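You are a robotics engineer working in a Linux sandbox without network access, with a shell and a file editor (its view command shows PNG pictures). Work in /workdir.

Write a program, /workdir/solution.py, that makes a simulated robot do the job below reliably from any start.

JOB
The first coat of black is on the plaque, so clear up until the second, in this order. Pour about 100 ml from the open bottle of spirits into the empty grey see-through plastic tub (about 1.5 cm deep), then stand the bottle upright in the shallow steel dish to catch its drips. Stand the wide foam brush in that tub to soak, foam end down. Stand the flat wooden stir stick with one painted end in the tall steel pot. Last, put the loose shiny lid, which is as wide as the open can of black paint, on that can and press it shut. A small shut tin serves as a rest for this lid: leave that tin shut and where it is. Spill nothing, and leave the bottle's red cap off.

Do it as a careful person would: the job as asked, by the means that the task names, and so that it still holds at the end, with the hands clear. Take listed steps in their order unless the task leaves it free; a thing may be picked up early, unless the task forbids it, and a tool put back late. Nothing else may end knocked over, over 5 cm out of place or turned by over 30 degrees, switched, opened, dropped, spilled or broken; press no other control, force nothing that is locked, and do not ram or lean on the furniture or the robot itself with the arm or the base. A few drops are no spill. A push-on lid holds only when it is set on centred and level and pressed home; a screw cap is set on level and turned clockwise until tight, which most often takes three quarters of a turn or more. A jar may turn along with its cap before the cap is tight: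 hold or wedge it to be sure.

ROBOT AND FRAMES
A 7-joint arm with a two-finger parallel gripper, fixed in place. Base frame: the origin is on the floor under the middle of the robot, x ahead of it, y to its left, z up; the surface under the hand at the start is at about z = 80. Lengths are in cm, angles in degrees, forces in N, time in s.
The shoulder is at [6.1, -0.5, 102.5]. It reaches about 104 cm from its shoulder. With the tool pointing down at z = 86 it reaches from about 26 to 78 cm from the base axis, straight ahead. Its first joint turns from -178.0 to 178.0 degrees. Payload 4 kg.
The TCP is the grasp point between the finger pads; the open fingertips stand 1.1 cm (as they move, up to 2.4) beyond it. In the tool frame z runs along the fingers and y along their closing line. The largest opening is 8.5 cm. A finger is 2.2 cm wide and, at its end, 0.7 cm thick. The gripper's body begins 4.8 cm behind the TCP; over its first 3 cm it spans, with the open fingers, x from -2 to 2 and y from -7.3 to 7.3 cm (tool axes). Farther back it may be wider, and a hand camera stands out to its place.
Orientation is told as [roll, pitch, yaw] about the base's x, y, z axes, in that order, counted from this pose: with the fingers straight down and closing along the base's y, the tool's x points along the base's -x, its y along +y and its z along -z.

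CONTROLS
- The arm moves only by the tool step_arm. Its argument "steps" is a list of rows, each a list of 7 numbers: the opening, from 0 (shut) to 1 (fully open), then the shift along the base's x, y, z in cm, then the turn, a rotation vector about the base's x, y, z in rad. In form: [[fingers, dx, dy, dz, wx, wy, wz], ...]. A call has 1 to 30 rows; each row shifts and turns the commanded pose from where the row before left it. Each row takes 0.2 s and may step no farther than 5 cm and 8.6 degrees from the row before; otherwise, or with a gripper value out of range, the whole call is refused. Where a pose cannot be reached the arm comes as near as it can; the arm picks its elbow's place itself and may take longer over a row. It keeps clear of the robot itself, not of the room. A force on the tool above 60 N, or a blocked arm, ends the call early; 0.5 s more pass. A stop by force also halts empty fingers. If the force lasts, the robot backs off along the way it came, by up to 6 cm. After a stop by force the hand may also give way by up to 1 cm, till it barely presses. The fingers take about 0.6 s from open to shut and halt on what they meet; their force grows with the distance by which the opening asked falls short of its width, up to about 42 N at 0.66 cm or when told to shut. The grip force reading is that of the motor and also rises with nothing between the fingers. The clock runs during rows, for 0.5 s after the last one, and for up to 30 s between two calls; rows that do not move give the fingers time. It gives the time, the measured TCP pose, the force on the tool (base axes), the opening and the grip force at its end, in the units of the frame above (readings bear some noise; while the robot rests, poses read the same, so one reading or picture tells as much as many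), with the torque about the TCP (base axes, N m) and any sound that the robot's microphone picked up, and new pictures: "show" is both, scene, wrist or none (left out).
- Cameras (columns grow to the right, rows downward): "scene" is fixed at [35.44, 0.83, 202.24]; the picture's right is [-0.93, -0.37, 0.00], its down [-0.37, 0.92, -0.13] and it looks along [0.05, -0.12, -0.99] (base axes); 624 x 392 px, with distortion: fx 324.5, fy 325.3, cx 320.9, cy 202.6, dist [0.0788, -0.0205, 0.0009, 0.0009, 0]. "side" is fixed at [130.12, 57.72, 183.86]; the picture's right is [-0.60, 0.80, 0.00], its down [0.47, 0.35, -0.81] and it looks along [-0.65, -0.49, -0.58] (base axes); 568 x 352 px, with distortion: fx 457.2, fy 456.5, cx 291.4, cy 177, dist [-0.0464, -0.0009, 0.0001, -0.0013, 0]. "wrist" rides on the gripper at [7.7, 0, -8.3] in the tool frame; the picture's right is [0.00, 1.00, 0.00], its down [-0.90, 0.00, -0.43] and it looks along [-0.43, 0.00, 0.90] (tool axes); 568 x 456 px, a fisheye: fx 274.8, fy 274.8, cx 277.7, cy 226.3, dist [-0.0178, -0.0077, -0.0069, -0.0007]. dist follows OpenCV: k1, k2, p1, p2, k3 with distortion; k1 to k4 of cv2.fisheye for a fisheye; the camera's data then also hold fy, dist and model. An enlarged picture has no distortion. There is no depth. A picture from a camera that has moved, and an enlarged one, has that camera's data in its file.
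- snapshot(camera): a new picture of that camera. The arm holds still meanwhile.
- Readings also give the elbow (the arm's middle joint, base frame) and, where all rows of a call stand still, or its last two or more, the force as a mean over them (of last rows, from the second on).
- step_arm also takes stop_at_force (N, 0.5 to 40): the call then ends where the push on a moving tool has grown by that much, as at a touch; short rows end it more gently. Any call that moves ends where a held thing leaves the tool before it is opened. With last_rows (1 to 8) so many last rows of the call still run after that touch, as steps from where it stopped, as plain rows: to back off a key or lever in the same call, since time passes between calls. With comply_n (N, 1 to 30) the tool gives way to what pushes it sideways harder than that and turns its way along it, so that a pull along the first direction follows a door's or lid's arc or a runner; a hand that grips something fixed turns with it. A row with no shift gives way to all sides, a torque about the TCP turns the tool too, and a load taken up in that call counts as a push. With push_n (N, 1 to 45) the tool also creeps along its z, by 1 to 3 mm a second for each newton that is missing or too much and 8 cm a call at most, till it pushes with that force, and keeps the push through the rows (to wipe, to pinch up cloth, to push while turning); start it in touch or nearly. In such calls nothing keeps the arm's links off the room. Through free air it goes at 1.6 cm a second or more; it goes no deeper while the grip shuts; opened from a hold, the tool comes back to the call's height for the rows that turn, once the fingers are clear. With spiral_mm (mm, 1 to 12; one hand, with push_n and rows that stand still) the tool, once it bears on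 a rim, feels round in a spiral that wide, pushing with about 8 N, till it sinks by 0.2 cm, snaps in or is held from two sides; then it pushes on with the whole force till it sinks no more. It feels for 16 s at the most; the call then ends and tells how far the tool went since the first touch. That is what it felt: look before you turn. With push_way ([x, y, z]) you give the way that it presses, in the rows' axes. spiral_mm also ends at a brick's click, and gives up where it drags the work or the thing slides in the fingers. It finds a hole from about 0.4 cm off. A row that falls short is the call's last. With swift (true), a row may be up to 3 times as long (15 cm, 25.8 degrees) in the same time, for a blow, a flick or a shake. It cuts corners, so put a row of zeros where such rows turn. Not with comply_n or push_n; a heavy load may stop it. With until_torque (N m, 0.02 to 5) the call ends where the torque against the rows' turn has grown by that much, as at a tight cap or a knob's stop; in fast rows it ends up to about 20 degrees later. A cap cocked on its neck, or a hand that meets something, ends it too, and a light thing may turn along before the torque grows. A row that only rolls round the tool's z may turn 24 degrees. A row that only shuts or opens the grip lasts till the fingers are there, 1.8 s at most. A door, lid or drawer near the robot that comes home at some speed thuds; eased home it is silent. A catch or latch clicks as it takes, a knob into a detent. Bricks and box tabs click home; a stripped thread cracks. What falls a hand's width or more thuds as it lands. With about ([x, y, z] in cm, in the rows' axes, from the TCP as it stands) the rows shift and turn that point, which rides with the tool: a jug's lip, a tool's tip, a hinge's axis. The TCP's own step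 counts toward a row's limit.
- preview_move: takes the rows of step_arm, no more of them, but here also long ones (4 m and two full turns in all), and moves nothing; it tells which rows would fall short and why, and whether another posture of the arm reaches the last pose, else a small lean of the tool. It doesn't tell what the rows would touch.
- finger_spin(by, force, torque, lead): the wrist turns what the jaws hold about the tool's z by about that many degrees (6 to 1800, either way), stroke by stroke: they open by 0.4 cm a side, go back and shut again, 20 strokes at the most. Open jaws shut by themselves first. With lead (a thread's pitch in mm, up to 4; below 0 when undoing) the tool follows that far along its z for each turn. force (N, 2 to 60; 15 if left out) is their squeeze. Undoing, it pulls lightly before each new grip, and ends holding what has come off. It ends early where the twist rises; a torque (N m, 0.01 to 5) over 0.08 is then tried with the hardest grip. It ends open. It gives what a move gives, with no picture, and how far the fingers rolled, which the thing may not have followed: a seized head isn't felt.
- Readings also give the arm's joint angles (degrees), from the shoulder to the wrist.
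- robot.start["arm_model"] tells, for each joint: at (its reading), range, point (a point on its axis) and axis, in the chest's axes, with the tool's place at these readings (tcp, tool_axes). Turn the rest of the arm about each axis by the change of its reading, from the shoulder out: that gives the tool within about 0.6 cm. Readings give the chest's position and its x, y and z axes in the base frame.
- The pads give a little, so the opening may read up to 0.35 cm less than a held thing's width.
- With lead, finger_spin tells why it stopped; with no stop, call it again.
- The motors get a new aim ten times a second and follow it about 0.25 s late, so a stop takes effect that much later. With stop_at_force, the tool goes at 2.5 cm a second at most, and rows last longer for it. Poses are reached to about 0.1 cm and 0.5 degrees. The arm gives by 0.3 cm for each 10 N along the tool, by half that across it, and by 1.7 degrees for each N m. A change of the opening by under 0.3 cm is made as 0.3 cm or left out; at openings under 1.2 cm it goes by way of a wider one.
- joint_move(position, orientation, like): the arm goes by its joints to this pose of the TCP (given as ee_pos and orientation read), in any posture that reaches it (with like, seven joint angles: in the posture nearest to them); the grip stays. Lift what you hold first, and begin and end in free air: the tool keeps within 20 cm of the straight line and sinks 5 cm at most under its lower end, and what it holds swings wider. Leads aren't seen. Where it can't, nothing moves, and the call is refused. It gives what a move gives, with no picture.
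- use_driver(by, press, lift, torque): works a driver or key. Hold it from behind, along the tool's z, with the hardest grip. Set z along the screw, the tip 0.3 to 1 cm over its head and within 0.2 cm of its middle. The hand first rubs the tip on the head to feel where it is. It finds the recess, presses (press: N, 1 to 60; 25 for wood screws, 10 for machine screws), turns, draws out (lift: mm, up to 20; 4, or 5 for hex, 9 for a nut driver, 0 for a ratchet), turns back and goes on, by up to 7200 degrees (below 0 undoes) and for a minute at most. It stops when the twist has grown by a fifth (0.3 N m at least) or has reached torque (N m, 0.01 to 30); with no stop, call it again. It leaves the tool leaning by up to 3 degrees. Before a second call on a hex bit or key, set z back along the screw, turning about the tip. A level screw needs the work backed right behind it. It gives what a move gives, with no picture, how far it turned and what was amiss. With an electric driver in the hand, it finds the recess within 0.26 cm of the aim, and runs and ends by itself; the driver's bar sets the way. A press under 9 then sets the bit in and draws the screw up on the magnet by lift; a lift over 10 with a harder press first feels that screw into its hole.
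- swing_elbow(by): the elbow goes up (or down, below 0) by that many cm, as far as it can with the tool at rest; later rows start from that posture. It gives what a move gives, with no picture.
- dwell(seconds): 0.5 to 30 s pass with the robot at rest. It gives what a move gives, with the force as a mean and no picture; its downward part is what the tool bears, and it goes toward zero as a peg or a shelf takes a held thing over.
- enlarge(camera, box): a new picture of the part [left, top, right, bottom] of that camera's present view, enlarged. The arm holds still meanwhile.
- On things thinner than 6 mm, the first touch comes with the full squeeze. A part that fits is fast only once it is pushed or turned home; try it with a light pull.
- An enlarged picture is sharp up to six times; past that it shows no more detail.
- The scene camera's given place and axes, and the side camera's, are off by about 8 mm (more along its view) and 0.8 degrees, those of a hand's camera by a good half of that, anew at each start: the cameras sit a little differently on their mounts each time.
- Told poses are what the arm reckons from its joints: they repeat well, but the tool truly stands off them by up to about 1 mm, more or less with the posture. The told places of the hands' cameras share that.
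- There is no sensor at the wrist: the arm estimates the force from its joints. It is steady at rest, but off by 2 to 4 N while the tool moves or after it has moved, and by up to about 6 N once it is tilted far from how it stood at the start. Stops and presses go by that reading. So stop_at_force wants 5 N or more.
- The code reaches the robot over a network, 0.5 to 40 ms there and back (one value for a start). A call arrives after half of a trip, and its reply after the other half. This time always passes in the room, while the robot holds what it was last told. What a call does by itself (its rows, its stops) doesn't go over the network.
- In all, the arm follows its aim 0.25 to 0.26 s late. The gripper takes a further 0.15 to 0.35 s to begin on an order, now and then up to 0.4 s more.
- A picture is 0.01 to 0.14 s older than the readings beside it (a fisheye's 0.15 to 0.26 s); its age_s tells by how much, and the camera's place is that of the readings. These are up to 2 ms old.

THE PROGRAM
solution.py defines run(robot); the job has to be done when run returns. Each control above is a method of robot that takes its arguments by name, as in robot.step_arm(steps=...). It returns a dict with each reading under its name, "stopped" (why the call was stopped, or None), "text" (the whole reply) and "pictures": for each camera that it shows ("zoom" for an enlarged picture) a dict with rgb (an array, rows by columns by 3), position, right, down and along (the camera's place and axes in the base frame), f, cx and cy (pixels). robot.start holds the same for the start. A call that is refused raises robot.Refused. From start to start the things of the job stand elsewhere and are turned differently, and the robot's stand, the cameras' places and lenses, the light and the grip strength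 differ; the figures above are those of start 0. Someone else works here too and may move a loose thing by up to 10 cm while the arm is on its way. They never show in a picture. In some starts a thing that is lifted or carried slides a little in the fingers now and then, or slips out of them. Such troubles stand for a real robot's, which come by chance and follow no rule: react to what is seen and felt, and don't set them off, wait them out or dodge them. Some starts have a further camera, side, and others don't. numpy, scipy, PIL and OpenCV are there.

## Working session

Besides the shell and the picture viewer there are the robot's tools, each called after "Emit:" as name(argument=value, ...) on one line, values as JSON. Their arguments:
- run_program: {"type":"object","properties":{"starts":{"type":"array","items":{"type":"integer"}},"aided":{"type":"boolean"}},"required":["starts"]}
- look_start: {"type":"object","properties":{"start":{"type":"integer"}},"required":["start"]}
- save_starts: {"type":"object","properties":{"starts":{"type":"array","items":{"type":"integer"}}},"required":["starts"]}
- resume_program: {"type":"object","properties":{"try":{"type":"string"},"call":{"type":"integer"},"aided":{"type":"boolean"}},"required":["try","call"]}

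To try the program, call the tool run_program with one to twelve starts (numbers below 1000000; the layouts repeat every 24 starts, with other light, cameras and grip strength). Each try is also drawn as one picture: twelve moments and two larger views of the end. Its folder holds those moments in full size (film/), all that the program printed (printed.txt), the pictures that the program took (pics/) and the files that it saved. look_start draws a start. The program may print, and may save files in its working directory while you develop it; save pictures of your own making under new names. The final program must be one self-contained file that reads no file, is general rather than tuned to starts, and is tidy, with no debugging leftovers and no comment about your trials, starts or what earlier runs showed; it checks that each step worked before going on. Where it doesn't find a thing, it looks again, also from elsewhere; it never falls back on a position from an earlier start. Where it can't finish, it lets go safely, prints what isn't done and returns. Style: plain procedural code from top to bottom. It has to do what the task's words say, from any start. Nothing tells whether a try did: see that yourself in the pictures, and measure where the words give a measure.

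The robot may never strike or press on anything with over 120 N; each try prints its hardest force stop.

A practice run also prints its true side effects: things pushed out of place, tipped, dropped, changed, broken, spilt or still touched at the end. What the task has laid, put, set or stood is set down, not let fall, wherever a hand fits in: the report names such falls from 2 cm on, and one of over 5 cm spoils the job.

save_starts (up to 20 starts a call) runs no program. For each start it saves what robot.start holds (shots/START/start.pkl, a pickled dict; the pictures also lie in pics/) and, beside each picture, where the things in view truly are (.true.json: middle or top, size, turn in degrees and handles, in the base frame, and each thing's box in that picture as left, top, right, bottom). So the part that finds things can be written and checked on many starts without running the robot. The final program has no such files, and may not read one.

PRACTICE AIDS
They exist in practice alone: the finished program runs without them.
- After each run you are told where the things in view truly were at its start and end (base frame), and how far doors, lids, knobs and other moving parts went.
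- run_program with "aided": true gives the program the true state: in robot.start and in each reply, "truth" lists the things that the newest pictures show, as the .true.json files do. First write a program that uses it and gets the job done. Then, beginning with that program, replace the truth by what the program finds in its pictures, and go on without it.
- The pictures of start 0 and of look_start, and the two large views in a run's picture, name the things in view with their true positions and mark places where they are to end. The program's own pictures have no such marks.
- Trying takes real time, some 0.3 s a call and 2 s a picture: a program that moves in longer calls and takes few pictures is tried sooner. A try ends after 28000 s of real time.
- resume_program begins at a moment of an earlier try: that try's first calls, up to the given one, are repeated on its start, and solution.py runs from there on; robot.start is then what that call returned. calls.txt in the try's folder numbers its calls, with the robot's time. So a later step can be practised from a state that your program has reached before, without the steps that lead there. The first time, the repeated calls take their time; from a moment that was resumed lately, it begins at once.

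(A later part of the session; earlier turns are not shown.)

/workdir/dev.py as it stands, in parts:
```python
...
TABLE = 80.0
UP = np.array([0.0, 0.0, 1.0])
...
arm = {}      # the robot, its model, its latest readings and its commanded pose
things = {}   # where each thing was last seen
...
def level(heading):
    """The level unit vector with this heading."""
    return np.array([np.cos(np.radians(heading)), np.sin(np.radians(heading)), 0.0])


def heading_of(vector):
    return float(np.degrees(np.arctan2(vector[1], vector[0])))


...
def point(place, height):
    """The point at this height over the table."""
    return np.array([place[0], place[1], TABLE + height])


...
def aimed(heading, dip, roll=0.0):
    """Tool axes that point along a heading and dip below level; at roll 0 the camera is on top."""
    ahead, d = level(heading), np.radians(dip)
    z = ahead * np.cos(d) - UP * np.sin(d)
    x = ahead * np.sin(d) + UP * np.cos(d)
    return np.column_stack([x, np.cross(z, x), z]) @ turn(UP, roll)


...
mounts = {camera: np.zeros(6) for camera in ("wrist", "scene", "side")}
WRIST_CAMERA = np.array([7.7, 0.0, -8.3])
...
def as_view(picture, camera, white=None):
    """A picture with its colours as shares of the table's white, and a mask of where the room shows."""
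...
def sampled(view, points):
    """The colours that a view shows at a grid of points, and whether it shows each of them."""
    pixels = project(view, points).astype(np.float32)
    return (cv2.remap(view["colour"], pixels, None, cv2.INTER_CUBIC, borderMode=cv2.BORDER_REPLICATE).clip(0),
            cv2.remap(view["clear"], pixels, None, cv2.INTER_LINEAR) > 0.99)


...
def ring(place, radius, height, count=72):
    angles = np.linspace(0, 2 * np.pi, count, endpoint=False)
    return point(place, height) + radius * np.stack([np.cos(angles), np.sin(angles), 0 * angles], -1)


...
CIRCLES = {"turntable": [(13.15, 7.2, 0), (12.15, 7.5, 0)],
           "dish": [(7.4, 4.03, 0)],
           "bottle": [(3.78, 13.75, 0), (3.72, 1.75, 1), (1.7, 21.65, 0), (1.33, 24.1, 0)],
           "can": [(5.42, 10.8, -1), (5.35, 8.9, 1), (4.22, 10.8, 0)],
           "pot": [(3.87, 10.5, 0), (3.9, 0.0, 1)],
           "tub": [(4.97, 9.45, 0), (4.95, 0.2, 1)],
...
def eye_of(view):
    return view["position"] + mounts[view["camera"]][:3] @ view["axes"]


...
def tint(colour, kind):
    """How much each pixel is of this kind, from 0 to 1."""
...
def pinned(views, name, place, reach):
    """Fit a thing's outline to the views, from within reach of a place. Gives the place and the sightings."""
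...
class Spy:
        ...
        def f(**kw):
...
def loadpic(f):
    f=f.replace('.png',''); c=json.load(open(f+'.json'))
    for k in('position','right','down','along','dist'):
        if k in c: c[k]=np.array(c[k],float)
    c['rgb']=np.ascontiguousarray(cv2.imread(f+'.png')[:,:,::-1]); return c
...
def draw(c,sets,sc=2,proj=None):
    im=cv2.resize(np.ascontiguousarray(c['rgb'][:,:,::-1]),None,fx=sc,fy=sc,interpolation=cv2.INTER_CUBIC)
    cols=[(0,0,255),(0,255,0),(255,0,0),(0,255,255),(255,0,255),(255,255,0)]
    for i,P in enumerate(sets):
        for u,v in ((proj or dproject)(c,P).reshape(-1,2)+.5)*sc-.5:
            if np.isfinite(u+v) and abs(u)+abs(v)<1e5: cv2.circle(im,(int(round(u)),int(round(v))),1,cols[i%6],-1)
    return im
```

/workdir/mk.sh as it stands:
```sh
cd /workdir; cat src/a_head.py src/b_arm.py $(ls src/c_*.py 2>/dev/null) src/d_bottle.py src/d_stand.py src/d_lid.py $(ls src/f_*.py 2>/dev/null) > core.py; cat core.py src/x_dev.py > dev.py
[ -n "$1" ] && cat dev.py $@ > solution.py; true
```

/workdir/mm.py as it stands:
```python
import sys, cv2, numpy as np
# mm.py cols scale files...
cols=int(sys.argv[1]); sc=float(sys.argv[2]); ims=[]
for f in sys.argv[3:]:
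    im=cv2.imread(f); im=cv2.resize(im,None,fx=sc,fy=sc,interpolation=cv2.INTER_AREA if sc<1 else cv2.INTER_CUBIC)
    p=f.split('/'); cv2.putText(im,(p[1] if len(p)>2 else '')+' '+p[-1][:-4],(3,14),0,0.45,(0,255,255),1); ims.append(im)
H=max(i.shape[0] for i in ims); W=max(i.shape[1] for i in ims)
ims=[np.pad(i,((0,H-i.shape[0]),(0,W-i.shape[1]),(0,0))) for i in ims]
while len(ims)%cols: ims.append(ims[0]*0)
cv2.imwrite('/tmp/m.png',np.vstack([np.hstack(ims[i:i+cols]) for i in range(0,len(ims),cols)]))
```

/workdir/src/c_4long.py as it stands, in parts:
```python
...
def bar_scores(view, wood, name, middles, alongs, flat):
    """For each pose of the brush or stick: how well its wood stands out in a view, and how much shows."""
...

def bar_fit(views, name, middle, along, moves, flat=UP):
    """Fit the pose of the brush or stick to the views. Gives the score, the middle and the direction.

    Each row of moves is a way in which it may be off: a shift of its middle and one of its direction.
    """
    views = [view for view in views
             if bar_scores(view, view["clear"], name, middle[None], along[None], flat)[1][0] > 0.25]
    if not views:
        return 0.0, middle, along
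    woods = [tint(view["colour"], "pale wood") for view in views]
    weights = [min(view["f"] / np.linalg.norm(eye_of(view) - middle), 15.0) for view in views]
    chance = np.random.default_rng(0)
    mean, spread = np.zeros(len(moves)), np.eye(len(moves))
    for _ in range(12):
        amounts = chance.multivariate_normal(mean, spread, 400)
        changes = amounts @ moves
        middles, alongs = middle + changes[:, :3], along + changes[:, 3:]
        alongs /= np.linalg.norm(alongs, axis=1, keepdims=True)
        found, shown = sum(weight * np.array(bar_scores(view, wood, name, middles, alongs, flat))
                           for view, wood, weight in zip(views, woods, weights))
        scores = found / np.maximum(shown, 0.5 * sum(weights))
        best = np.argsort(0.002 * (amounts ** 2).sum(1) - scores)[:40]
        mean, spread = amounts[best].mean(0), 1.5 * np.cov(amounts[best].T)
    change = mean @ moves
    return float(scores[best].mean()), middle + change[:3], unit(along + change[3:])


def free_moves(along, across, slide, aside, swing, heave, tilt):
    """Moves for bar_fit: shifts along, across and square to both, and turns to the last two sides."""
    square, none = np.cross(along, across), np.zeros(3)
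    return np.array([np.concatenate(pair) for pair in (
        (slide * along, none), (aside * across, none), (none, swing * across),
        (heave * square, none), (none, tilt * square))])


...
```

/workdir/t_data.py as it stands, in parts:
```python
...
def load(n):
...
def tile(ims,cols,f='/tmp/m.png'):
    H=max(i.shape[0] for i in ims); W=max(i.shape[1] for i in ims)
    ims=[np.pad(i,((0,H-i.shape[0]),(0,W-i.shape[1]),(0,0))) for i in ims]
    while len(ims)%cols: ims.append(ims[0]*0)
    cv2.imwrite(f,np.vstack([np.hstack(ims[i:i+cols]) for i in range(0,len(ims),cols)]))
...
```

View /workdir/runs/020_start59/film.png

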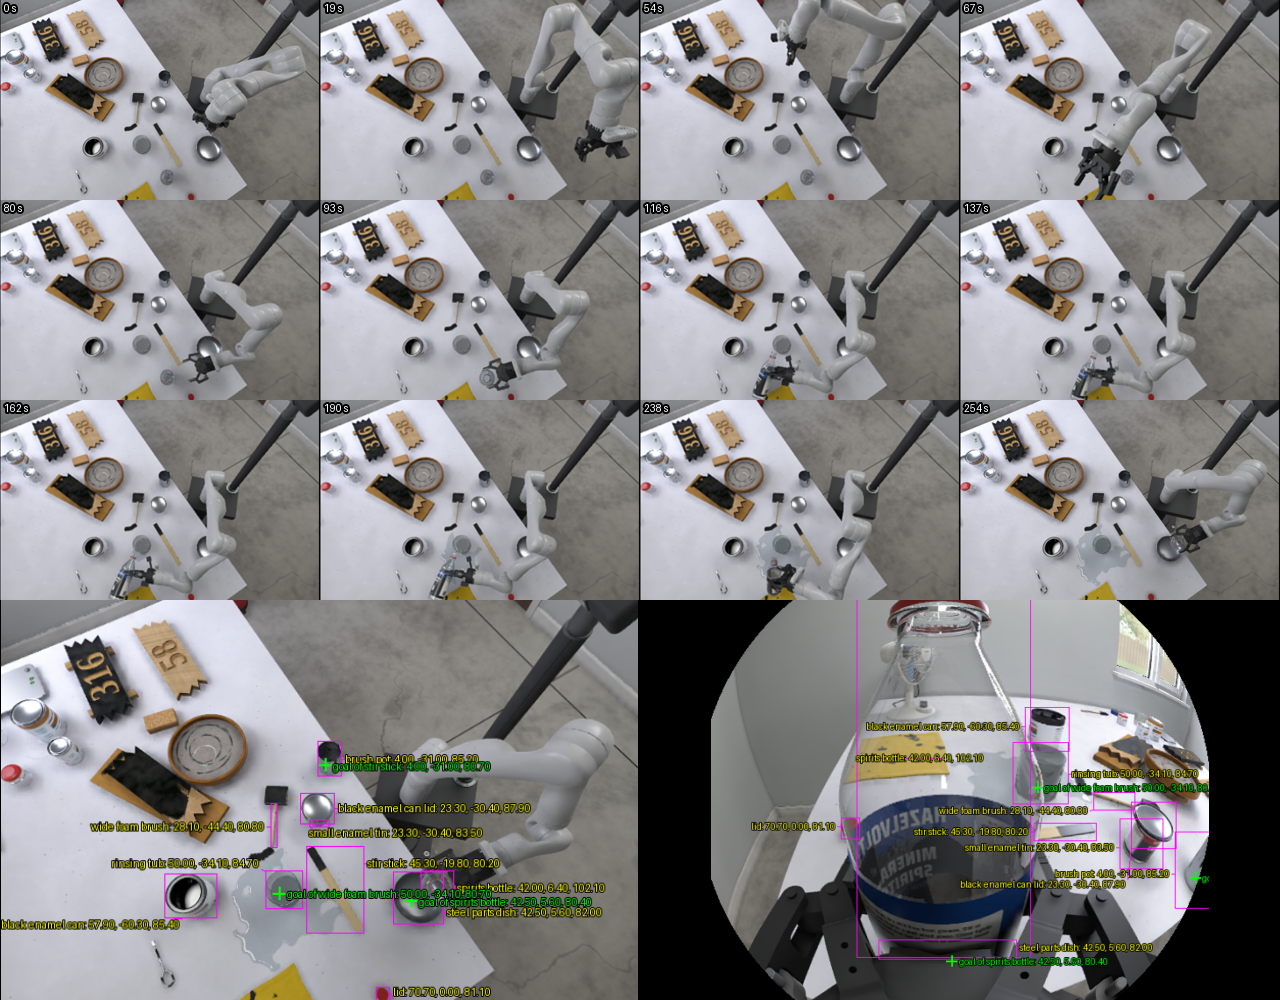

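```bash
cd /workdir; grep -v "^  level" runs/020_start59/out.txt | tr -s ' ' | cut -c1-170 | head -22;  grep step_arm runs/020_start59/spy.txt | cut -c1-150 | sed -n 4,26p; ls runs/020_start59/pics | grep -E "(wrist|zoom).png" | tail -12;  ls runs/020_start59/film
```

```text
grip 7.01 17.1 1.5 0.8
64 [-0.1 0. 0. -0.03]
68 [-0.01 0. 0.01 -0.01]
72 [-0.02 0. 0.01 0.04]
76 [ 0.02 0. 0. -0.01]
77.5 [0.01 0. 0.01 0.03]
79.0 [0.02 0. 0. 0. ]
80.5 [ 0.01 0. -0.04 -0.04]
82.0 [ 0.01 0. -0.01 0.01]
83.5 [-0.04 0. -0.01 0. ]
85.0 [-0.02 0. 0.01 -0.02]
86.5 [-0.04 0. -0.04 -0.03]
88.0 [ 0.66 0. 0. -0.01]
89.5 [ 0.06 0. -0.04 -0.07 -0.1 -0.12 -0.15 -0.17 -0.21 -0.19 -0.19 -0.22 -0.23 -0.25 -0.28 -0.28 -0.3 -0.24 -0.23 -0.22 -0.24 -0.23]
91.0 [ 0.02 0. -0.07 -0.12 -0.13 -0.19 -0.2 -0.21 -0.18 -0.18 -0.19 -0.2 -0.23 -0.19 -0.19 -0.2 -0.2 -0.21 -0.2 -0.24 -0.22 -0.24]
92.5 [ 0.03 0. -0.04 -0.07 -0.1 -0.14 -0.15 -0.18 -0.2 -0.22 -0.23 -0.21 -0.23 -0.25 -0.26 -0.25 -0.25 -0.21 -0.23 -0.26 -0.23 -0.23]
58 0.75
47 0.48
36 a move ended early (out of reach)
Traceback (most recent call last):
 File "solution.py", line 1806, in run
 stand_bottle()
44 step_arm t=82.5 p=[58.49, -5.71, 93.82] o=[1.3, 77.9, 121.8] F=[0.7, 0.1, 3.4] gap=8.51 g=0.0 q=[29, 49, 1, 111, -93, -77, 20]  
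45 step_arm t=85.0 p=[63.98, -15.09, 89.46] o=[1.6, 78.0, 122.0] F=[0.3, 0.7, -1.4] gap=8.51 g=0.0 q=[19, 56, 7, 107, -80, -69, 16]  
46 step_arm t=86.9 p=[63.94, -15.04, 89.51] o=[1.2, 78.1, 121.5] F=[0.38, 1.05, -0.48] gap=7.23 g=5.6 q=[19, 56, 7, 107, -80, -69, 16]  
47 step_arm t=88.6 p=[63.96, -15.02, 89.51] o=[0.8, 78.0, 121.2] F=[0.43, 1.78, 0.13] gap=7.1 g=11.2 q=[19, 56, 7, 107, -80, -69, 16]  
48 step_arm t=90.1 p=[63.95, -15.02, 89.51] o=[0.6, 78.0, 120.9] F=[0.4, 2.0, 0.04] gap=7.07 g=15.5 q=[19, 56, 7, 107, -80, -69, 16]  
49 step_arm t=92.5 p=[63.95, -15.05, 102.01] o=[1.1, 77.9, 121.4] F=[-0.1, -0.7, -2.9] gap=7.01 g=17.1 q=[19, 40, 7, 107, -85, -67, 33]  
50 step_arm t=96.4 p=[61.87, -35.7, 101.92] o=[0.7, 78.0, 82.8] F=[1.2, 0.7, -1.5] gap=7.01 g=16.9 q=[0, 56, 12, 70, -109, -79, 57]  
55 step_arm t=104.1 p=[65.11, -36.13, 93.9] o=[-84.0, 25.4, 5.8] F=[-0.8, -1.2, 0.7] gap=7.04 g=17.5 q=[5, 65, 20, 78, -100, -67, -24]  
60 step_arm t=108.8 p=[65.36, -36.18, 93.43] o=[-85.1, 21.7, 5.3] F=[0.7, 0.1, -0.2] gap=7.04 g=17.1 q=[6, 66, 21, 77, -100, -67, -29]  
65 step_arm t=113.7 p=[65.59, -36.25, 93.02] o=[-85.8, 18.0, 5.1] F=[0.2, -0.7, -1.5] gap=7.04 g=17.1 q=[6, 67, 21, 77, -100, -67, -33]  
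70 step_arm t=118.6 p=[65.78, -36.25, 92.58] o=[-86.6, 13.9, 4.8] F=[1.1, -1.8, 0.6] gap=7.04 g=17.5 q=[6, 68, 22, 76, -99, -67, -38]  
75 step_arm t=123.3 p=[65.89, -36.25, 92.38] o=[-87.0, 12.4, 4.7] F=[1.2, -0.4, -1.4] gap=7.04 g=17.2 q=[6, 68, 22, 76, -99, -68, -40]  
80 step_arm t=128.0 p=[65.97, -36.24, 92.49] o=[-87.4, 10.9, 4.6] F=[-0.4, -3.1, -0.8] gap=7.04 g=17.3 q=[6, 69, 22, 76, -99, -68, -41]  
85 step_arm t=132.7 p=[65.97, -36.28, 92.59] o=[-87.8, 9.4, 4.5] F=[1.0, -0.9, -2.6] gap=7.04 g=18.1 q=[6, 69, 23, 76, -99, -68, -43]  
90 step_arm t=137.5 p=[66.09, -36.27, 92.76] o=[-88.0, 8.1, 4.5] F=[0.3, 0.5, -2.4] gap=7.04 g=17.0 q=[6, 69, 23, 76, -99, -68, -44]  
95 step_arm t=142.2 p=[66.08, -36.27, 92.95] o=[-88.4, 6.6, 4.4] F=[2.0, 0.3, -2.3] gap=7.04 g=17.0 q=[6, 69, 23, 76, -99, -68, -46]  
100 step_arm t=146.9 p=[66.13, -36.3, 93.09] o=[-88.8, 5.2, 4.3] F=[1.5, 0.1, -1.4] gap=7.04 g=17.1 q=[6, 69, 23, 76, -99, -68, -47]  
105 step_arm t=151.6 p=[66.17, -36.27, 93.2] o=[-89.0, 3.9, 4.3] F=[2.1, 0.4, -3.3] gap=7.04 g=17.6 q=[7, 69, 23, 76, -99, -68, -48]  
110 step_arm t=156.3 p=[66.22, -36.28, 93.41] o=[-89.4, 2.3, 4.3] F=[1.3, -0.6, -3.5] gap=7.04 g=16.9 q=[7, 69, 24, 75, -99, -68, -50]  
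115 step_arm t=161.0 p=[66.22, -36.3, 93.54] o=[-89.6, 0.7, 4.3] F=[-0.1, 0.3, -1.6] gap=7.04 g=17.4 q=[7, 69, 24, 75, -99, -68, -52]  
138 step_arm t=183.8 p=[66.22, -36.29, 93.8] o=[-90.0, -0.9, 4.2] F=[1.3, 0.0, -0.6] gap=7.04 g=16.9 q=[7, 69, 24, 75, -99, -68, -53]  
161 step_arm t=206.5 p=[66.22, -36.33, 94.08] o=[-90.2, -2.4, 4.2] F=[0.3, 0.3, -2.2] gap=7.04 g=17.0 q=[7, 69, 24, 75, -99, -68, -55]  
184 step_arm t=233.2 p=[61.91, -35.77, 101.98] o=[-0.6, 77.8, 81.4] F=[0.8, 1.4, -1.5] gap=7.04 g=14.3 q=[0, 55, 11, 70, -109, -79, 57]  
024_wrist.png
031_wrist.png
044_wrist.png
050_wrist.png
064_wrist.png
213_wrist.png
217_wrist.png
220_zoom.png
222_wrist.png
225_wrist.png
228_zoom.png
230_wrist.png
00_0s.png
01_19s.png
02_54s.png
03_67s.png
04_80s.png
05_93s.png
06_116s.png
07_137s.png
08_162s.png
09_190s.png
10_238s.png
11_254s.png
```

```bash
cd /workdir; P=runs/020_start59/pics; python mm.py 3 0.75 $P/064_wrist.png $P/213_wrist.png $P/230_wrist.png $P/220_zoom.png runs/020_start59/film/07_137s.png runs/020_start59/film/09_190s.png
```

```text
(no output)
```

View /tmp/m.png

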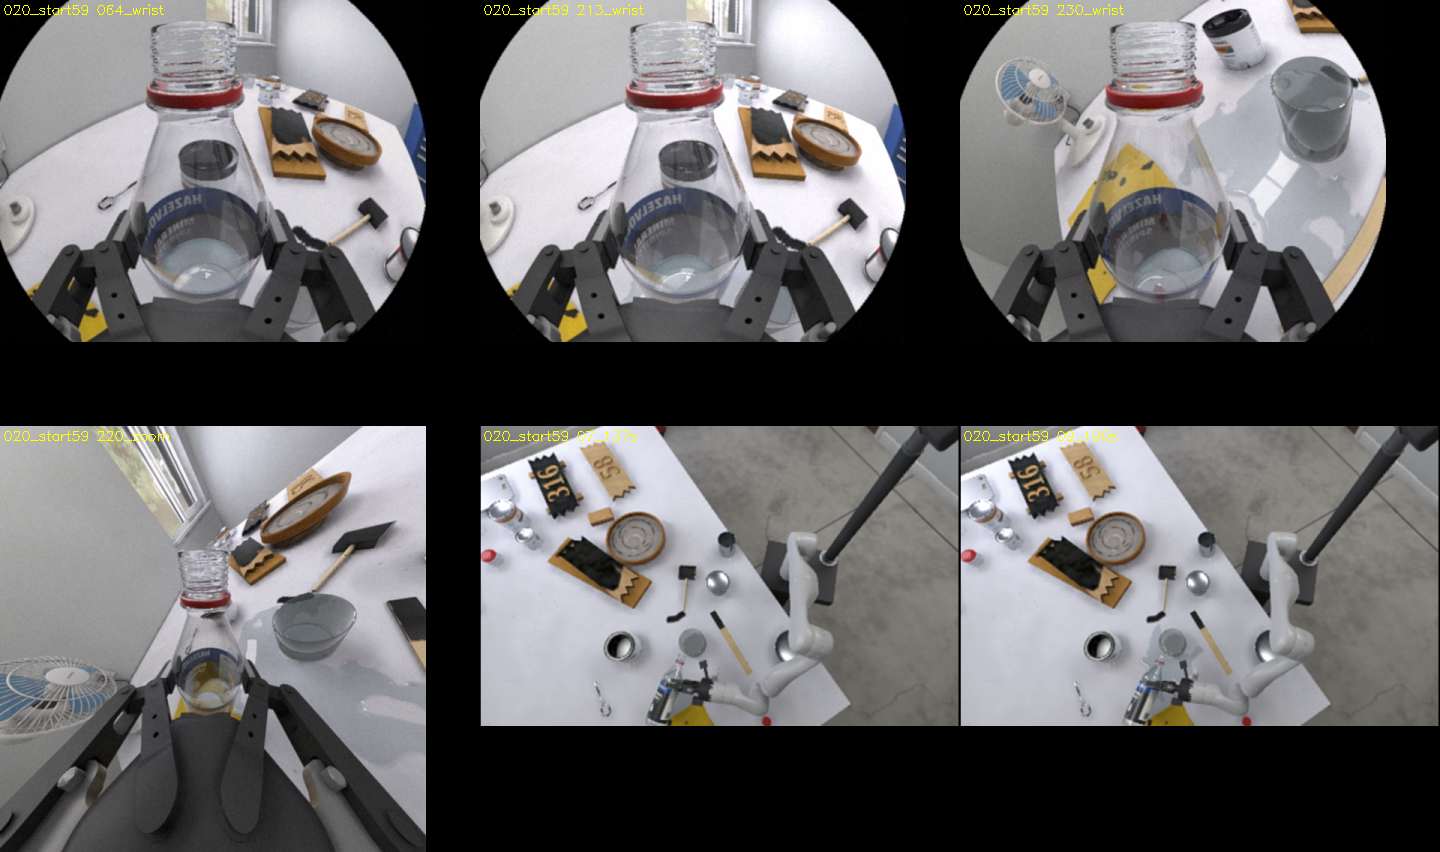

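```bash
cd /workdir
cat > t_20.py <<'E'
from dev import *
import glob
np.set_printoptions(suppress=True,precision=2,linewidth=170)
Ds={int(f.split('start')[1][:2]):pickle.load(open(f,'rb')) for f in sorted(glob.glob('runs/020_start*/data.pkl'))}
if __name__=='__main__':
    ims=[]
    from t_data import u8,tile
    for n,D in Ds.items():
        if n==59: continue
        mounts.update(D['mounts']); things.update(D['things'])
        for slope,z in D['views']:
            place, sights = pinned([z], "tub", things["tub"], 0.8)
            heights = np.arange(4.5, -1, -0.03)
            away = heading_of(place - eye_of(z)[:2])
            wall = np.array([point(place, 0) + 4.8 * level(away + angle) for angle in np.arange(-90, 91,.6)])
            c,s=sampled(z, wall + heights[:, None, None] * UP)
            im=u8(c*1.5*(.5+.5*s[...,None]),f'{n} {slope} {len(sights)}')
            for h in range(5): im[int((4.5-h)/.03),:8]=(0,0,255)
            ims.append(im)
    tile(ims,4)
E
python t_20.py
```

```text
(no output)
```

View /tmp/m.png

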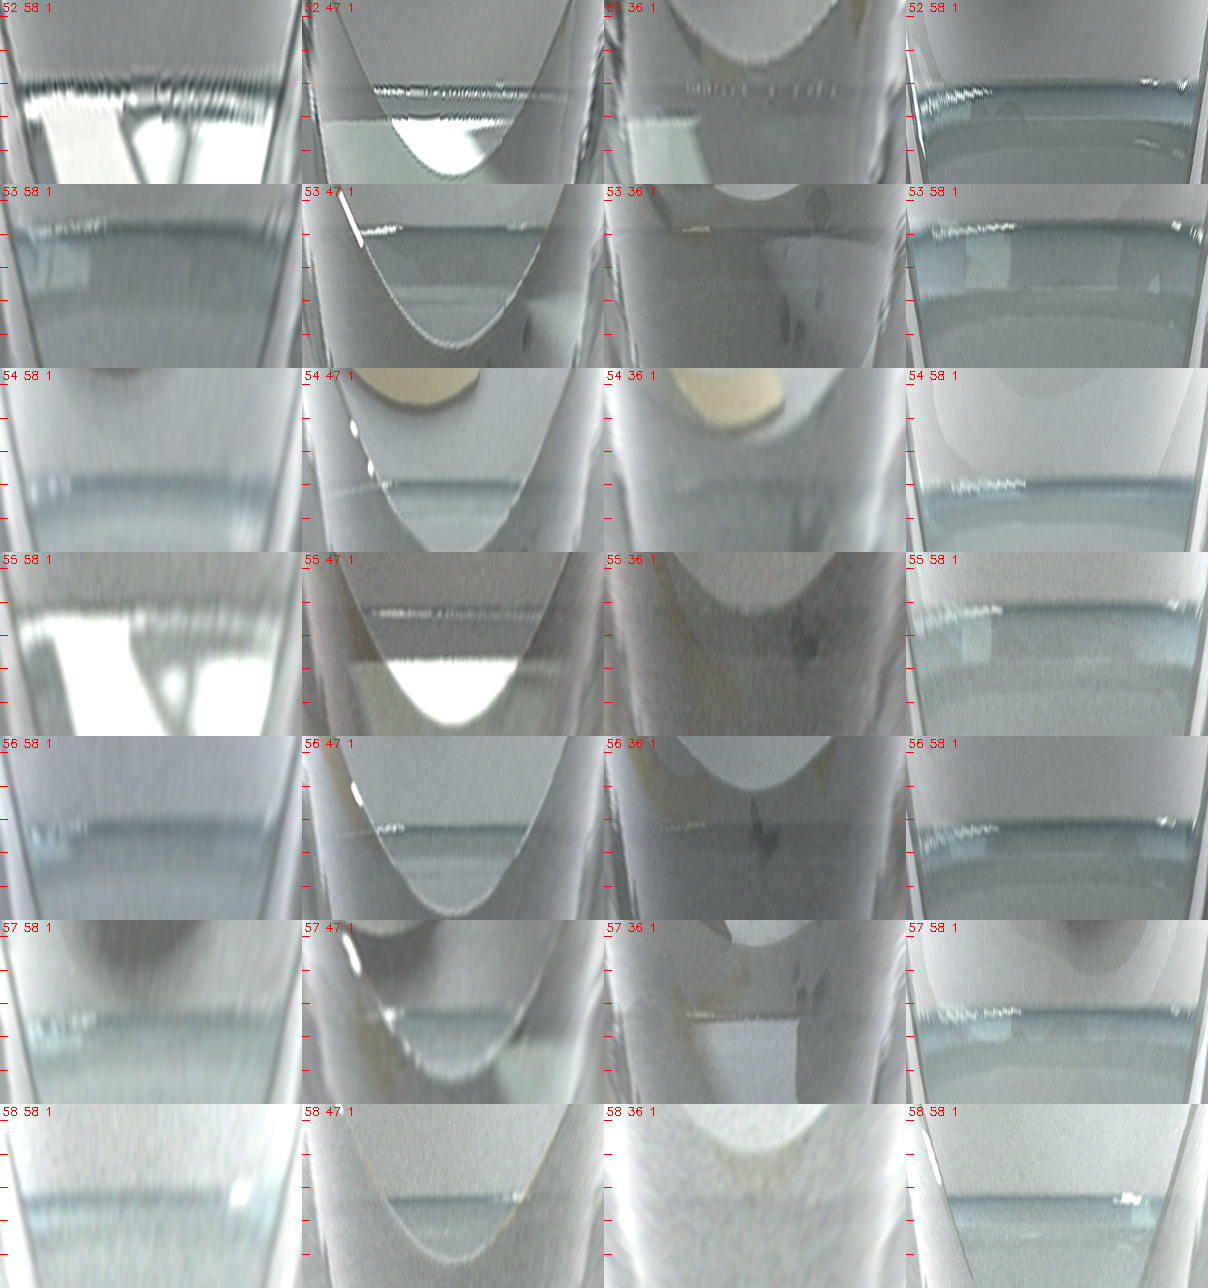

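```bash
cd /workdir; cat > t_21.py <<'E'
from t_20 import *
DEPTH={52:1.6,53:3.0,54:.84,55:2.52,56:1.6,57:1.52,58:1.43}
def sim(rows,th0,s0,s1,tau,n,lag=.55):
    # poured weight (N) at the sample times
    rows=np.array(rows); T=rows[:,1]-.75; tt=np.arange(T[0]-1,T[-1]+1.2,.05)
    ch=[(rows[i,1]+lag,rows[i+1,0]) for i in range(len(rows)-1) if rows[i+1,0]!=rows[i,0]]
    th=np.full(len(tt),rows[0,0])
    for t,a in ch: th[tt>=t]=a
    room=s0*(th-th0)+s1*((th-90)**2-(th0-90)**2)/2
    room[th<th0]=0
    P=0; out=[]
    for r in room:
        P+=.05*.3*(max(r-P,0)/.3)**n/tau; out.append(P)
    return np.interp(T,tt,out),out[-1]
def res(rows,*a):
    rows=np.array(rows); P,tot=sim(rows,*a)
    same=(np.diff(rows[:,0])==0)&(np.abs(np.diff(rows[:,2:4],axis=0)).max(1)<.1)
    return (np.diff(rows[:,4])-np.diff(P))[same],tot
if __name__=='__main__':
    ns=list(Ds)
    def f(x):
        return np.concatenate([res(Ds[n]['pour'],x[4+i],*x[:4])[0] for i,n in enumerate(ns)])
    r=optimize.least_squares(f,[.24,0,4.5,1]+[86.4,88,88,88,88,85,86.3,88],loss='soft_l1',f_scale=.03,diff_step=1e-3)
    print(r.x, np.std(r.fun))
    for i,n in enumerate(ns):
        tot=res(Ds[n]['pour'],r.x[4+i],*r.x[:4])[1]; print(n,round(r.x[4+i],1),round(tot,2),DEPTH.get(n),round(DEPTH.get(n,0)/tot,2))
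    e=r.fun; print([round(np.corrcoef(e[:-k],e[k:])[0,1],2) for k in (1,2,3,4,5)])
    for n in (53,57,58):
        R=np.array(Ds[n]['pour'])
        for t in np.unique(R[:,0])[3:]: print(n,t,np.diff(R[R[:,0]==t][:7,4]))
E
python t_21.py
```

```text
[ 0.21 -0.02  5.26  1.21 86.4  88.75 87.85 87.9  88.19 85.17 86.33 87.98] 0.01857102924802022
52 86.4 0.76 1.6 2.11
53 88.7 1.23 3.0 2.44
54 87.8 0.48 0.84 1.74
55 87.9 1.18 2.52 2.13
56 88.2 0.79 1.6 2.02
57 85.2 0.75 1.52 2.01
58 86.3 0.77 1.43 1.85
59 88.0 0.93 None 0.0
[np.float64(-0.12), np.float64(-0.09), np.float64(0.03), np.float64(-0.0), np.float64(0.03)]
53 76.0 [-0.05  0.04 -0.02]
53 80.0 [ 0.01  0.04  0.03  0.03  0.02 -0.02]
53 84.0 [ 0.   -0.03  0.  ]
53 88.0 [ 0.   -0.02 -0.02]
53 92.0 [ 0.11  0.11  0.04  0.08  0.09 -0.01]
53 96.0 [0.09 0.11 0.06 0.03 0.05 0.03]
57 76.0 [ 0.    0.   -0.01]
57 77.5 [-0.02  0.01  0.  ]
57 79.0 [ 0.01  0.   -0.01]
57 80.5 [0.   0.01 0.02]
57 82.0 [0.   0.03 0.01]
57 83.5 [0.   0.   0.01]
57 85.0 [-0.02 -0.01  0.02]
57 86.5 [0.06 0.03 0.05 0.06 0.02 0.03]
57 88.0 [0.04 0.07 0.03 0.01 0.05 0.  ]
58 76.0 [0.02 0.02 0.02]
58 77.5 [ 0.01 -0.01 -0.02]
58 79.0 [0.   0.01 0.01]
58 80.5 [-0.01  0.02  0.  ]
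58 82.0 [-0.01 -0.01  0.01]
58 83.5 [ 0.    0.01 -0.01]
58 85.0 [-0.02  0.02 -0.01]
58 86.5 [-0.01  0.01  0.02]
58 88.0 [0.06 0.05 0.06 0.01 0.03 0.04]
58 89.5 [0.06 0.05 0.06 0.04 0.03 0.01]
```

```bash
cd /workdir; cat > t_22.py <<'E'
from t_21 import *
def room(th):
    h=np.arange(0.3,24.3,.1)[:,None]; r=np.interp(h,[0,14.5,20.5,24.3],[3.7,3.7,1.1,1.1]); t=np.radians(th)
    d=np.clip((-1.1*np.sin(t)+(24.3-h)*np.cos(t))/np.sin(t)/r,-1,1)
    return (r*r*(np.pi/2+np.arcsin(d)+d*np.sqrt(1-d*d))).sum(0)*.1
TT=np.arange(60,112,1.); VV=room(TT); print(dict(zip(TT[::3],VV[::3].round())))
def sim(rows,v0,k,tau,n,lag,sh):
    rows=np.array(rows); T=rows[:,1]-.75; tt=np.arange(T[0]-1,T[-1]+1.2,.05)
    th=np.full(len(tt),rows[0,0])
    for i in range(len(rows)-1):
        if rows[i+1,0]!=rows[i,0]: th[tt>=rows[i,1]+lag]=rows[i+1,0]
    P=0; out=[]
    for r in v0-np.interp(th+sh,TT,VV):
        P+=.05*40*(max(r-P,0)/40)**n/tau; out.append(P)
    return np.interp(T,tt,out)/k,out[-1]
def res(rows,*a):
    rows=np.array(rows); P,tot=sim(rows,*a)
    same=(np.diff(rows[:,0])==0)&(np.abs(np.diff(rows[:,2:4],axis=0)).max(1)<.1)
    return (np.diff(rows[:,4])-np.diff(P))[same],tot
ns=list(Ds)
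for fix in (0,1):
    def g(x): return (x[0],x[1],1 if fix else x[2],.5,0)
    def f(x):
        R=[res(Ds[n]['pour'],x[5+i],*g(x)) for i,n in enumerate(ns)]
        return np.concatenate([r[0]/.019 for r in R]+[[(DEPTH[n]-x[3]*.01*r[1]-x[4])/.1 for n,r in zip(ns,R) if n in DEPTH]])
    r=optimize.least_squares(f,[130,4.5,1,1.4,0]+list(np.interp([86.4,88,88,88,88,85,86.3,88],TT,VV)),loss='soft_l1',f_scale=2,diff_step=1e-3)
    print(r.x,r.cost,r.fun[-7:]*.1,[round(res(Ds[n]['pour'],r.x[5+i],*g(r.x))[1]) for i,n in enumerate(ns)])
E
python t_22.py
```

```text
{np.float64(60.0): np.float64(739.0), np.float64(63.0): np.float64(738.0), np.float64(66.0): np.float64(732.0), np.float64(69.0): np.float64(718.0), np.float64(72.0): np.float64(697.0), np.float64(75.0): np.float64(664.0), np.float64(78.0): np.float64(611.0), np.float64(81.0): np.float64(528.0), np.float64(84.0): np.float64(428.0), np.float64(87.0): np.float64(324.0), np.float64(90.0): np.float64(221.0), np.float64(93.0): np.float64(128.0), np.float64(96.0): np.float64(52.0), np.float64(99.0): np.float64(15.0), np.float64(102.0): np.float64(2.0), np.float64(105.0): np.float64(0.0), np.float64(108.0): np.float64(0.0), np.float64(111.0): np.float64(0.0)}
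[158.66   5.05   1.11   1.45  -0.15 358.   269.74 292.66 289.11 281.4  402.52 349.37 295.72] 240.05981876386113 [ 0.03  0.03 -0.02 -0.05 -0.02  0.05 -0.01] [119, 215, 70, 188, 123, 112, 110, 152]
[161.38   4.75 910.86   1.43  -0.12 356.72 270.06 290.84 289.09 280.31 401.   347.94 294.87] 240.3291377726911 [ 0.03  0.03 -0.02 -0.05 -0.02  0.05 -0.01] [118, 217, 69, 188, 122, 111, 109, 152]
```

```bash
cd /workdir
python - <<'E'
p='src/c_4long.py'; s=open(p).read()
a=s.index('    chance = np.random.default_rng(0)'); b=s.index('def free_moves')
s=s[:a]+'''
    def posed(amounts):
        changes = amounts @ moves
        alongs = along + changes[:, 3:]
        return middle + changes[:, :3], alongs / np.linalg.norm(alongs, axis=1, keepdims=True)

    def scores(amounts):
        found, shown = sum(weight * np.array(bar_scores(view, wood, name, *posed(amounts), flat))
                           for view, wood, weight in zip(views, woods, weights))
        return found / np.maximum(shown, 0.5 * sum(weights))

    score, amounts = best_amounts(scores, len(moves))
    return score, *(part[0] for part in posed(amounts[None]))


'''+s[b:]
s=s.replace('''def bar_fit(''','''def best_amounts(scores, count):
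    """The best score of a row of amounts, each usually within 1 or so, and that row."""
    chance = np.random.default_rng(0)
    mean, spread = np.zeros(count), np.eye(count)
    for _ in range(12):
        amounts = chance.multivariate_normal(mean, spread, 400)
        found = scores(amounts)
        best = np.argsort(0.002 * (amounts ** 2).sum(1) - found)[:40]
        mean, spread = amounts[best].mean(0), 1.5 * np.cov(amounts[best].T)
    return float(found[best].mean()), mean


def bar_fit(''')
open(p,'w').write(s)
E
cat > src/c_5held.py <<'E'


# ---------------------------------------------------------------- seeing the bottle in the hand, and the liquid

def bottle_in_hand(view, held):
    """Fit the top of the label and the neck's ring. Gives the score and how the bottle sits in the fingers."""
    tcp, tool = arm["pose"]
    marks = np.dstack([tint(view["colour"], "blue"), tint(view["colour"], "red")])
    (label, top, _), _, (neck, collar, _), _ = CIRCLES["bottle"]
    probes = [(label, top - step) for step in (0.12, 0.3, 0.7)] + [(label, top + step) for step in (0.12, 0.3, 0.7)]
    probes = np.vstack([ring((0, 0), radius, height - TABLE, 24) for radius, height in probes + [(neck, collar)]])
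    nominal = aimed(0, held["dip"]).T

    def posed(amounts):
        frames = Rotation.from_rotvec(np.outer(np.radians(4 * amounts[:, 3]), [0, 1, 0])).as_matrix()
        feet = held["foot"] + (amounts[:, :3] * [0.4, 0.08, 2.5]) @ nominal.T
        return (frames @ feet[..., None])[..., 0], frames @ nominal

    def scores(amounts):
        feet, frames = posed(amounts)
        points = tcp + (feet[:, None] + probes @ frames.transpose(0, 2, 1)) @ tool.T
        values, shown = (part.reshape(len(amounts), 7, 24, -1) for part in sampled(dict(view, colour=marks), points))
        band = shown[:, :6, :, 0].all(1)
        edge = ((values[:, :3, :, 0] - values[:, 3:6, :, 0]).mean(1) * band).sum(1) / np.maximum(band.sum(1), 16)
        return edge + 0.3 * ((values[:, 6, :, 1] - 0.3) * shown[:, 6, :, 0]).mean(1)

    score, amounts = best_amounts(scores, 4)
    foot, frame = (part[0] for part in posed(amounts[None]))
    return score, {"foot": foot, "dip": float(np.degrees(np.arctan2(-frame[2, 2], frame[0, 2])))}
E
sh mk.sh; cat > t_23.py <<'E'
from t_data import *
import re
ims=[]
H={'foot':-9.5*aimed(0,12).T@UP,'dip':12}
def wrist_view(f,gap):
    c=loadpic(f); ax=np.array([c['right'],c['down'],c['along']])
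    loc=np.array([[0,1,0],[-.9,0,-.43],[-.43,0,.9]]); loc/=np.linalg.norm(loc,axis=1,keepdims=True)
    tool=ax.T@loc; arm['pose']=(c['position']-tool@WRIST_CAMERA,tool); arm['reply']={'finger_gap':gap}
    return as_view(c,'wrist')
if __name__=='__main__':
  for n in (52,53,54,55,56,57,58,59):
    D=pickle.load(open(f'runs/020_start{n}/data.pkl','rb'))
    mounts.update(D.get('mounts') or {'wrist':np.zeros(6)})
    fs=sorted(glob.glob(f'runs/020_start{n}/pics/*wrist.png'))
    k=0
    for f in fs[9:]:
        v=wrist_view(f,7.1); t0=time.time(); sc,h=bottle_in_hand(v,H)
        loc=aimed(0,h['dip'])@h['foot']
        if sc>.2:
            print(n,f[-13:-10],round(sc,2),loc,round(h['dip'],1),end=' | ')
            if k==0:
                tcp,tool=arm['pose']; fr=aimed(0,h['dip']).T
                ims.append(cv2.resize(draw(v,[tcp+(h['foot']+ring((0,0),r,z-TABLE)@fr.T)@tool.T for r,z,_ in CIRCLES['bottle']],1,project),None,fx=.7,fy=.7))
            k+=1
    print(round(time.time()-t0,2))
  tile(ims,4)
E
python t_23.py
```

```text
52 055 0.78 [ 0.38  0.1  -9.78] 14.7 | 52 175 0.76 [ 0.4   0.08 -9.79] 14.8 | 52 179 0.78 [ 0.6   0.05 -9.97] 16.1 | 52 184 0.79 [ 0.6   0.05 -9.97] 16.1 | 52 187 0.77 [  0.64   0.07 -10.  ] 16.4 | 52 192 0.78 [  0.65   0.07 -10.01] 16.4 | 52 195 0.77 [ 0.58  0.04 -9.96] 16.0 | 52 201 0.77 [ 0.44  0.07 -9.84] 15.0 | 0.13
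53 060 0.68 [ 0.39 -0.   -9.65] 14.1 | 53 178 0.7 [ 0.78  0.11 -9.95] 16.6 | 53 181 0.79 [ 0.53 -0.06 -9.75] 15.0 | 53 186 0.79 [ 0.59 -0.04 -9.8 ] 15.3 | 53 189 0.71 [ 0.55 -0.01 -9.76] 15.1 | 53 194 0.71 [ 0.49  0.01 -9.71] 14.7 | 53 197 0.69 [ 0.78  0.1  -9.95] 16.6 | 53 203 0.76 [ 0.75  0.09 -9.93] 16.4 | 0.13
54 061 0.75 [ 0.26 -0.11 -9.66] 14.3 | 54 150 0.74 [ 0.51  0.02 -9.84] 15.9 | 54 154 0.78 [ 0.48 -0.03 -9.81] 15.6 | 54 159 0.77 [ 0.49 -0.02 -9.84] 15.9 | 54 162 0.77 [ 0.55 -0.06 -9.87] 16.1 | 54 167 0.76 [ 0.44 -0.02 -9.78] 15.3 | 54 170 0.71 [ 0.5  -0.04 -9.86] 16.0 | 54 176 0.77 [ 0.62  0.07 -9.95] 16.6 | 0.1
55 060 0.66 [ 0.68  0.01 -9.93] 16.8 | 55 163 0.72 [  0.78   0.02 -10.01] 17.5 | 55 167 0.71 [  0.76  -0.03 -10.  ] 17.5 | 55 172 0.72 [  0.78  -0.02 -10.01] 17.5 | 55 175 0.68 [ 0.74 -0.05 -9.97] 17.4 | 55 180 0.71 [ 0.71 -0.02 -9.97] 16.8 | 55 183 0.7 [ 0.51 -0.05 -9.91] 16.8 | 55 189 0.64 [  0.42   0.07 -10.05] 17.9 | 0.13
56 058 0.78 [ 0.51 -0.1  -9.85] 15.5 | 56 173 0.77 [ 0.64 -0.05 -9.96] 16.5 | 56 176 0.87 [  0.76  -0.06 -10.01] 16.9 | 56 181 0.86 [  0.75  -0.06 -10.  ] 16.8 | 56 184 0.85 [ 0.68 -0.07 -9.99] 16.7 | 56 189 0.84 [ 0.66 -0.05 -9.98] 16.5 | 56 192 0.81 [ 0.54 -0.01 -9.9 ] 15.8 | 56 198 0.78 [ 0.55 -0.03 -9.92] 15.7 | 0.1
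57 057 0.67 [ 0.48  0.02 -9.72] 15.3 | 57 172 0.69 [ 0.82  0.06 -9.98] 17.9 | 57 175 0.78 [ 0.72 -0.01 -9.88] 17.0 | 57 180 0.81 [ 0.83  0.05 -9.99] 18.0 | 57 183 0.73 [ 0.8   0.06 -9.97] 17.7 | 57 188 0.74 [ 0.81  0.06 -9.98] 17.9 | 57 191 0.75 [ 0.82  0.07 -9.99] 17.9 | 57 197 0.58 [ 0.63  0.   -9.87] 16.5 | 0.11
58 069 0.76 [ 0.49  0.15 -9.39] 5.8 | 58 187 0.73 [ 0.11  0.03 -9.48] 16.1 | 58 191 0.76 [ 0.18  0.16 -9.57] 16.8 | 58 196 0.76 [ 0.18  0.17 -9.56] 16.8 | 58 199 0.77 [ 0.42  0.06 -9.74] 18.8 | 58 204 0.79 [ 0.39  0.07 -9.72] 18.5 | 58 207 0.77 [ 0.13  0.03 -9.49] 16.0 | 58 213 0.81 [ 0.03  0.   -9.46] 15.2 | 0.13
59 064 0.39 [  1.25   0.13 -14.79] 8.7 | 59 217 0.48 [  1.68   0.07 -14.91] 6.7 | 59 222 0.51 [  1.91   0.08 -15.05] 6.2 | 59 225 0.36 [  0.96   0.06 -14.61] 8.8 | 59 230 0.42 [  1.98   0.09 -15.01] 5.4 | 0.13
```

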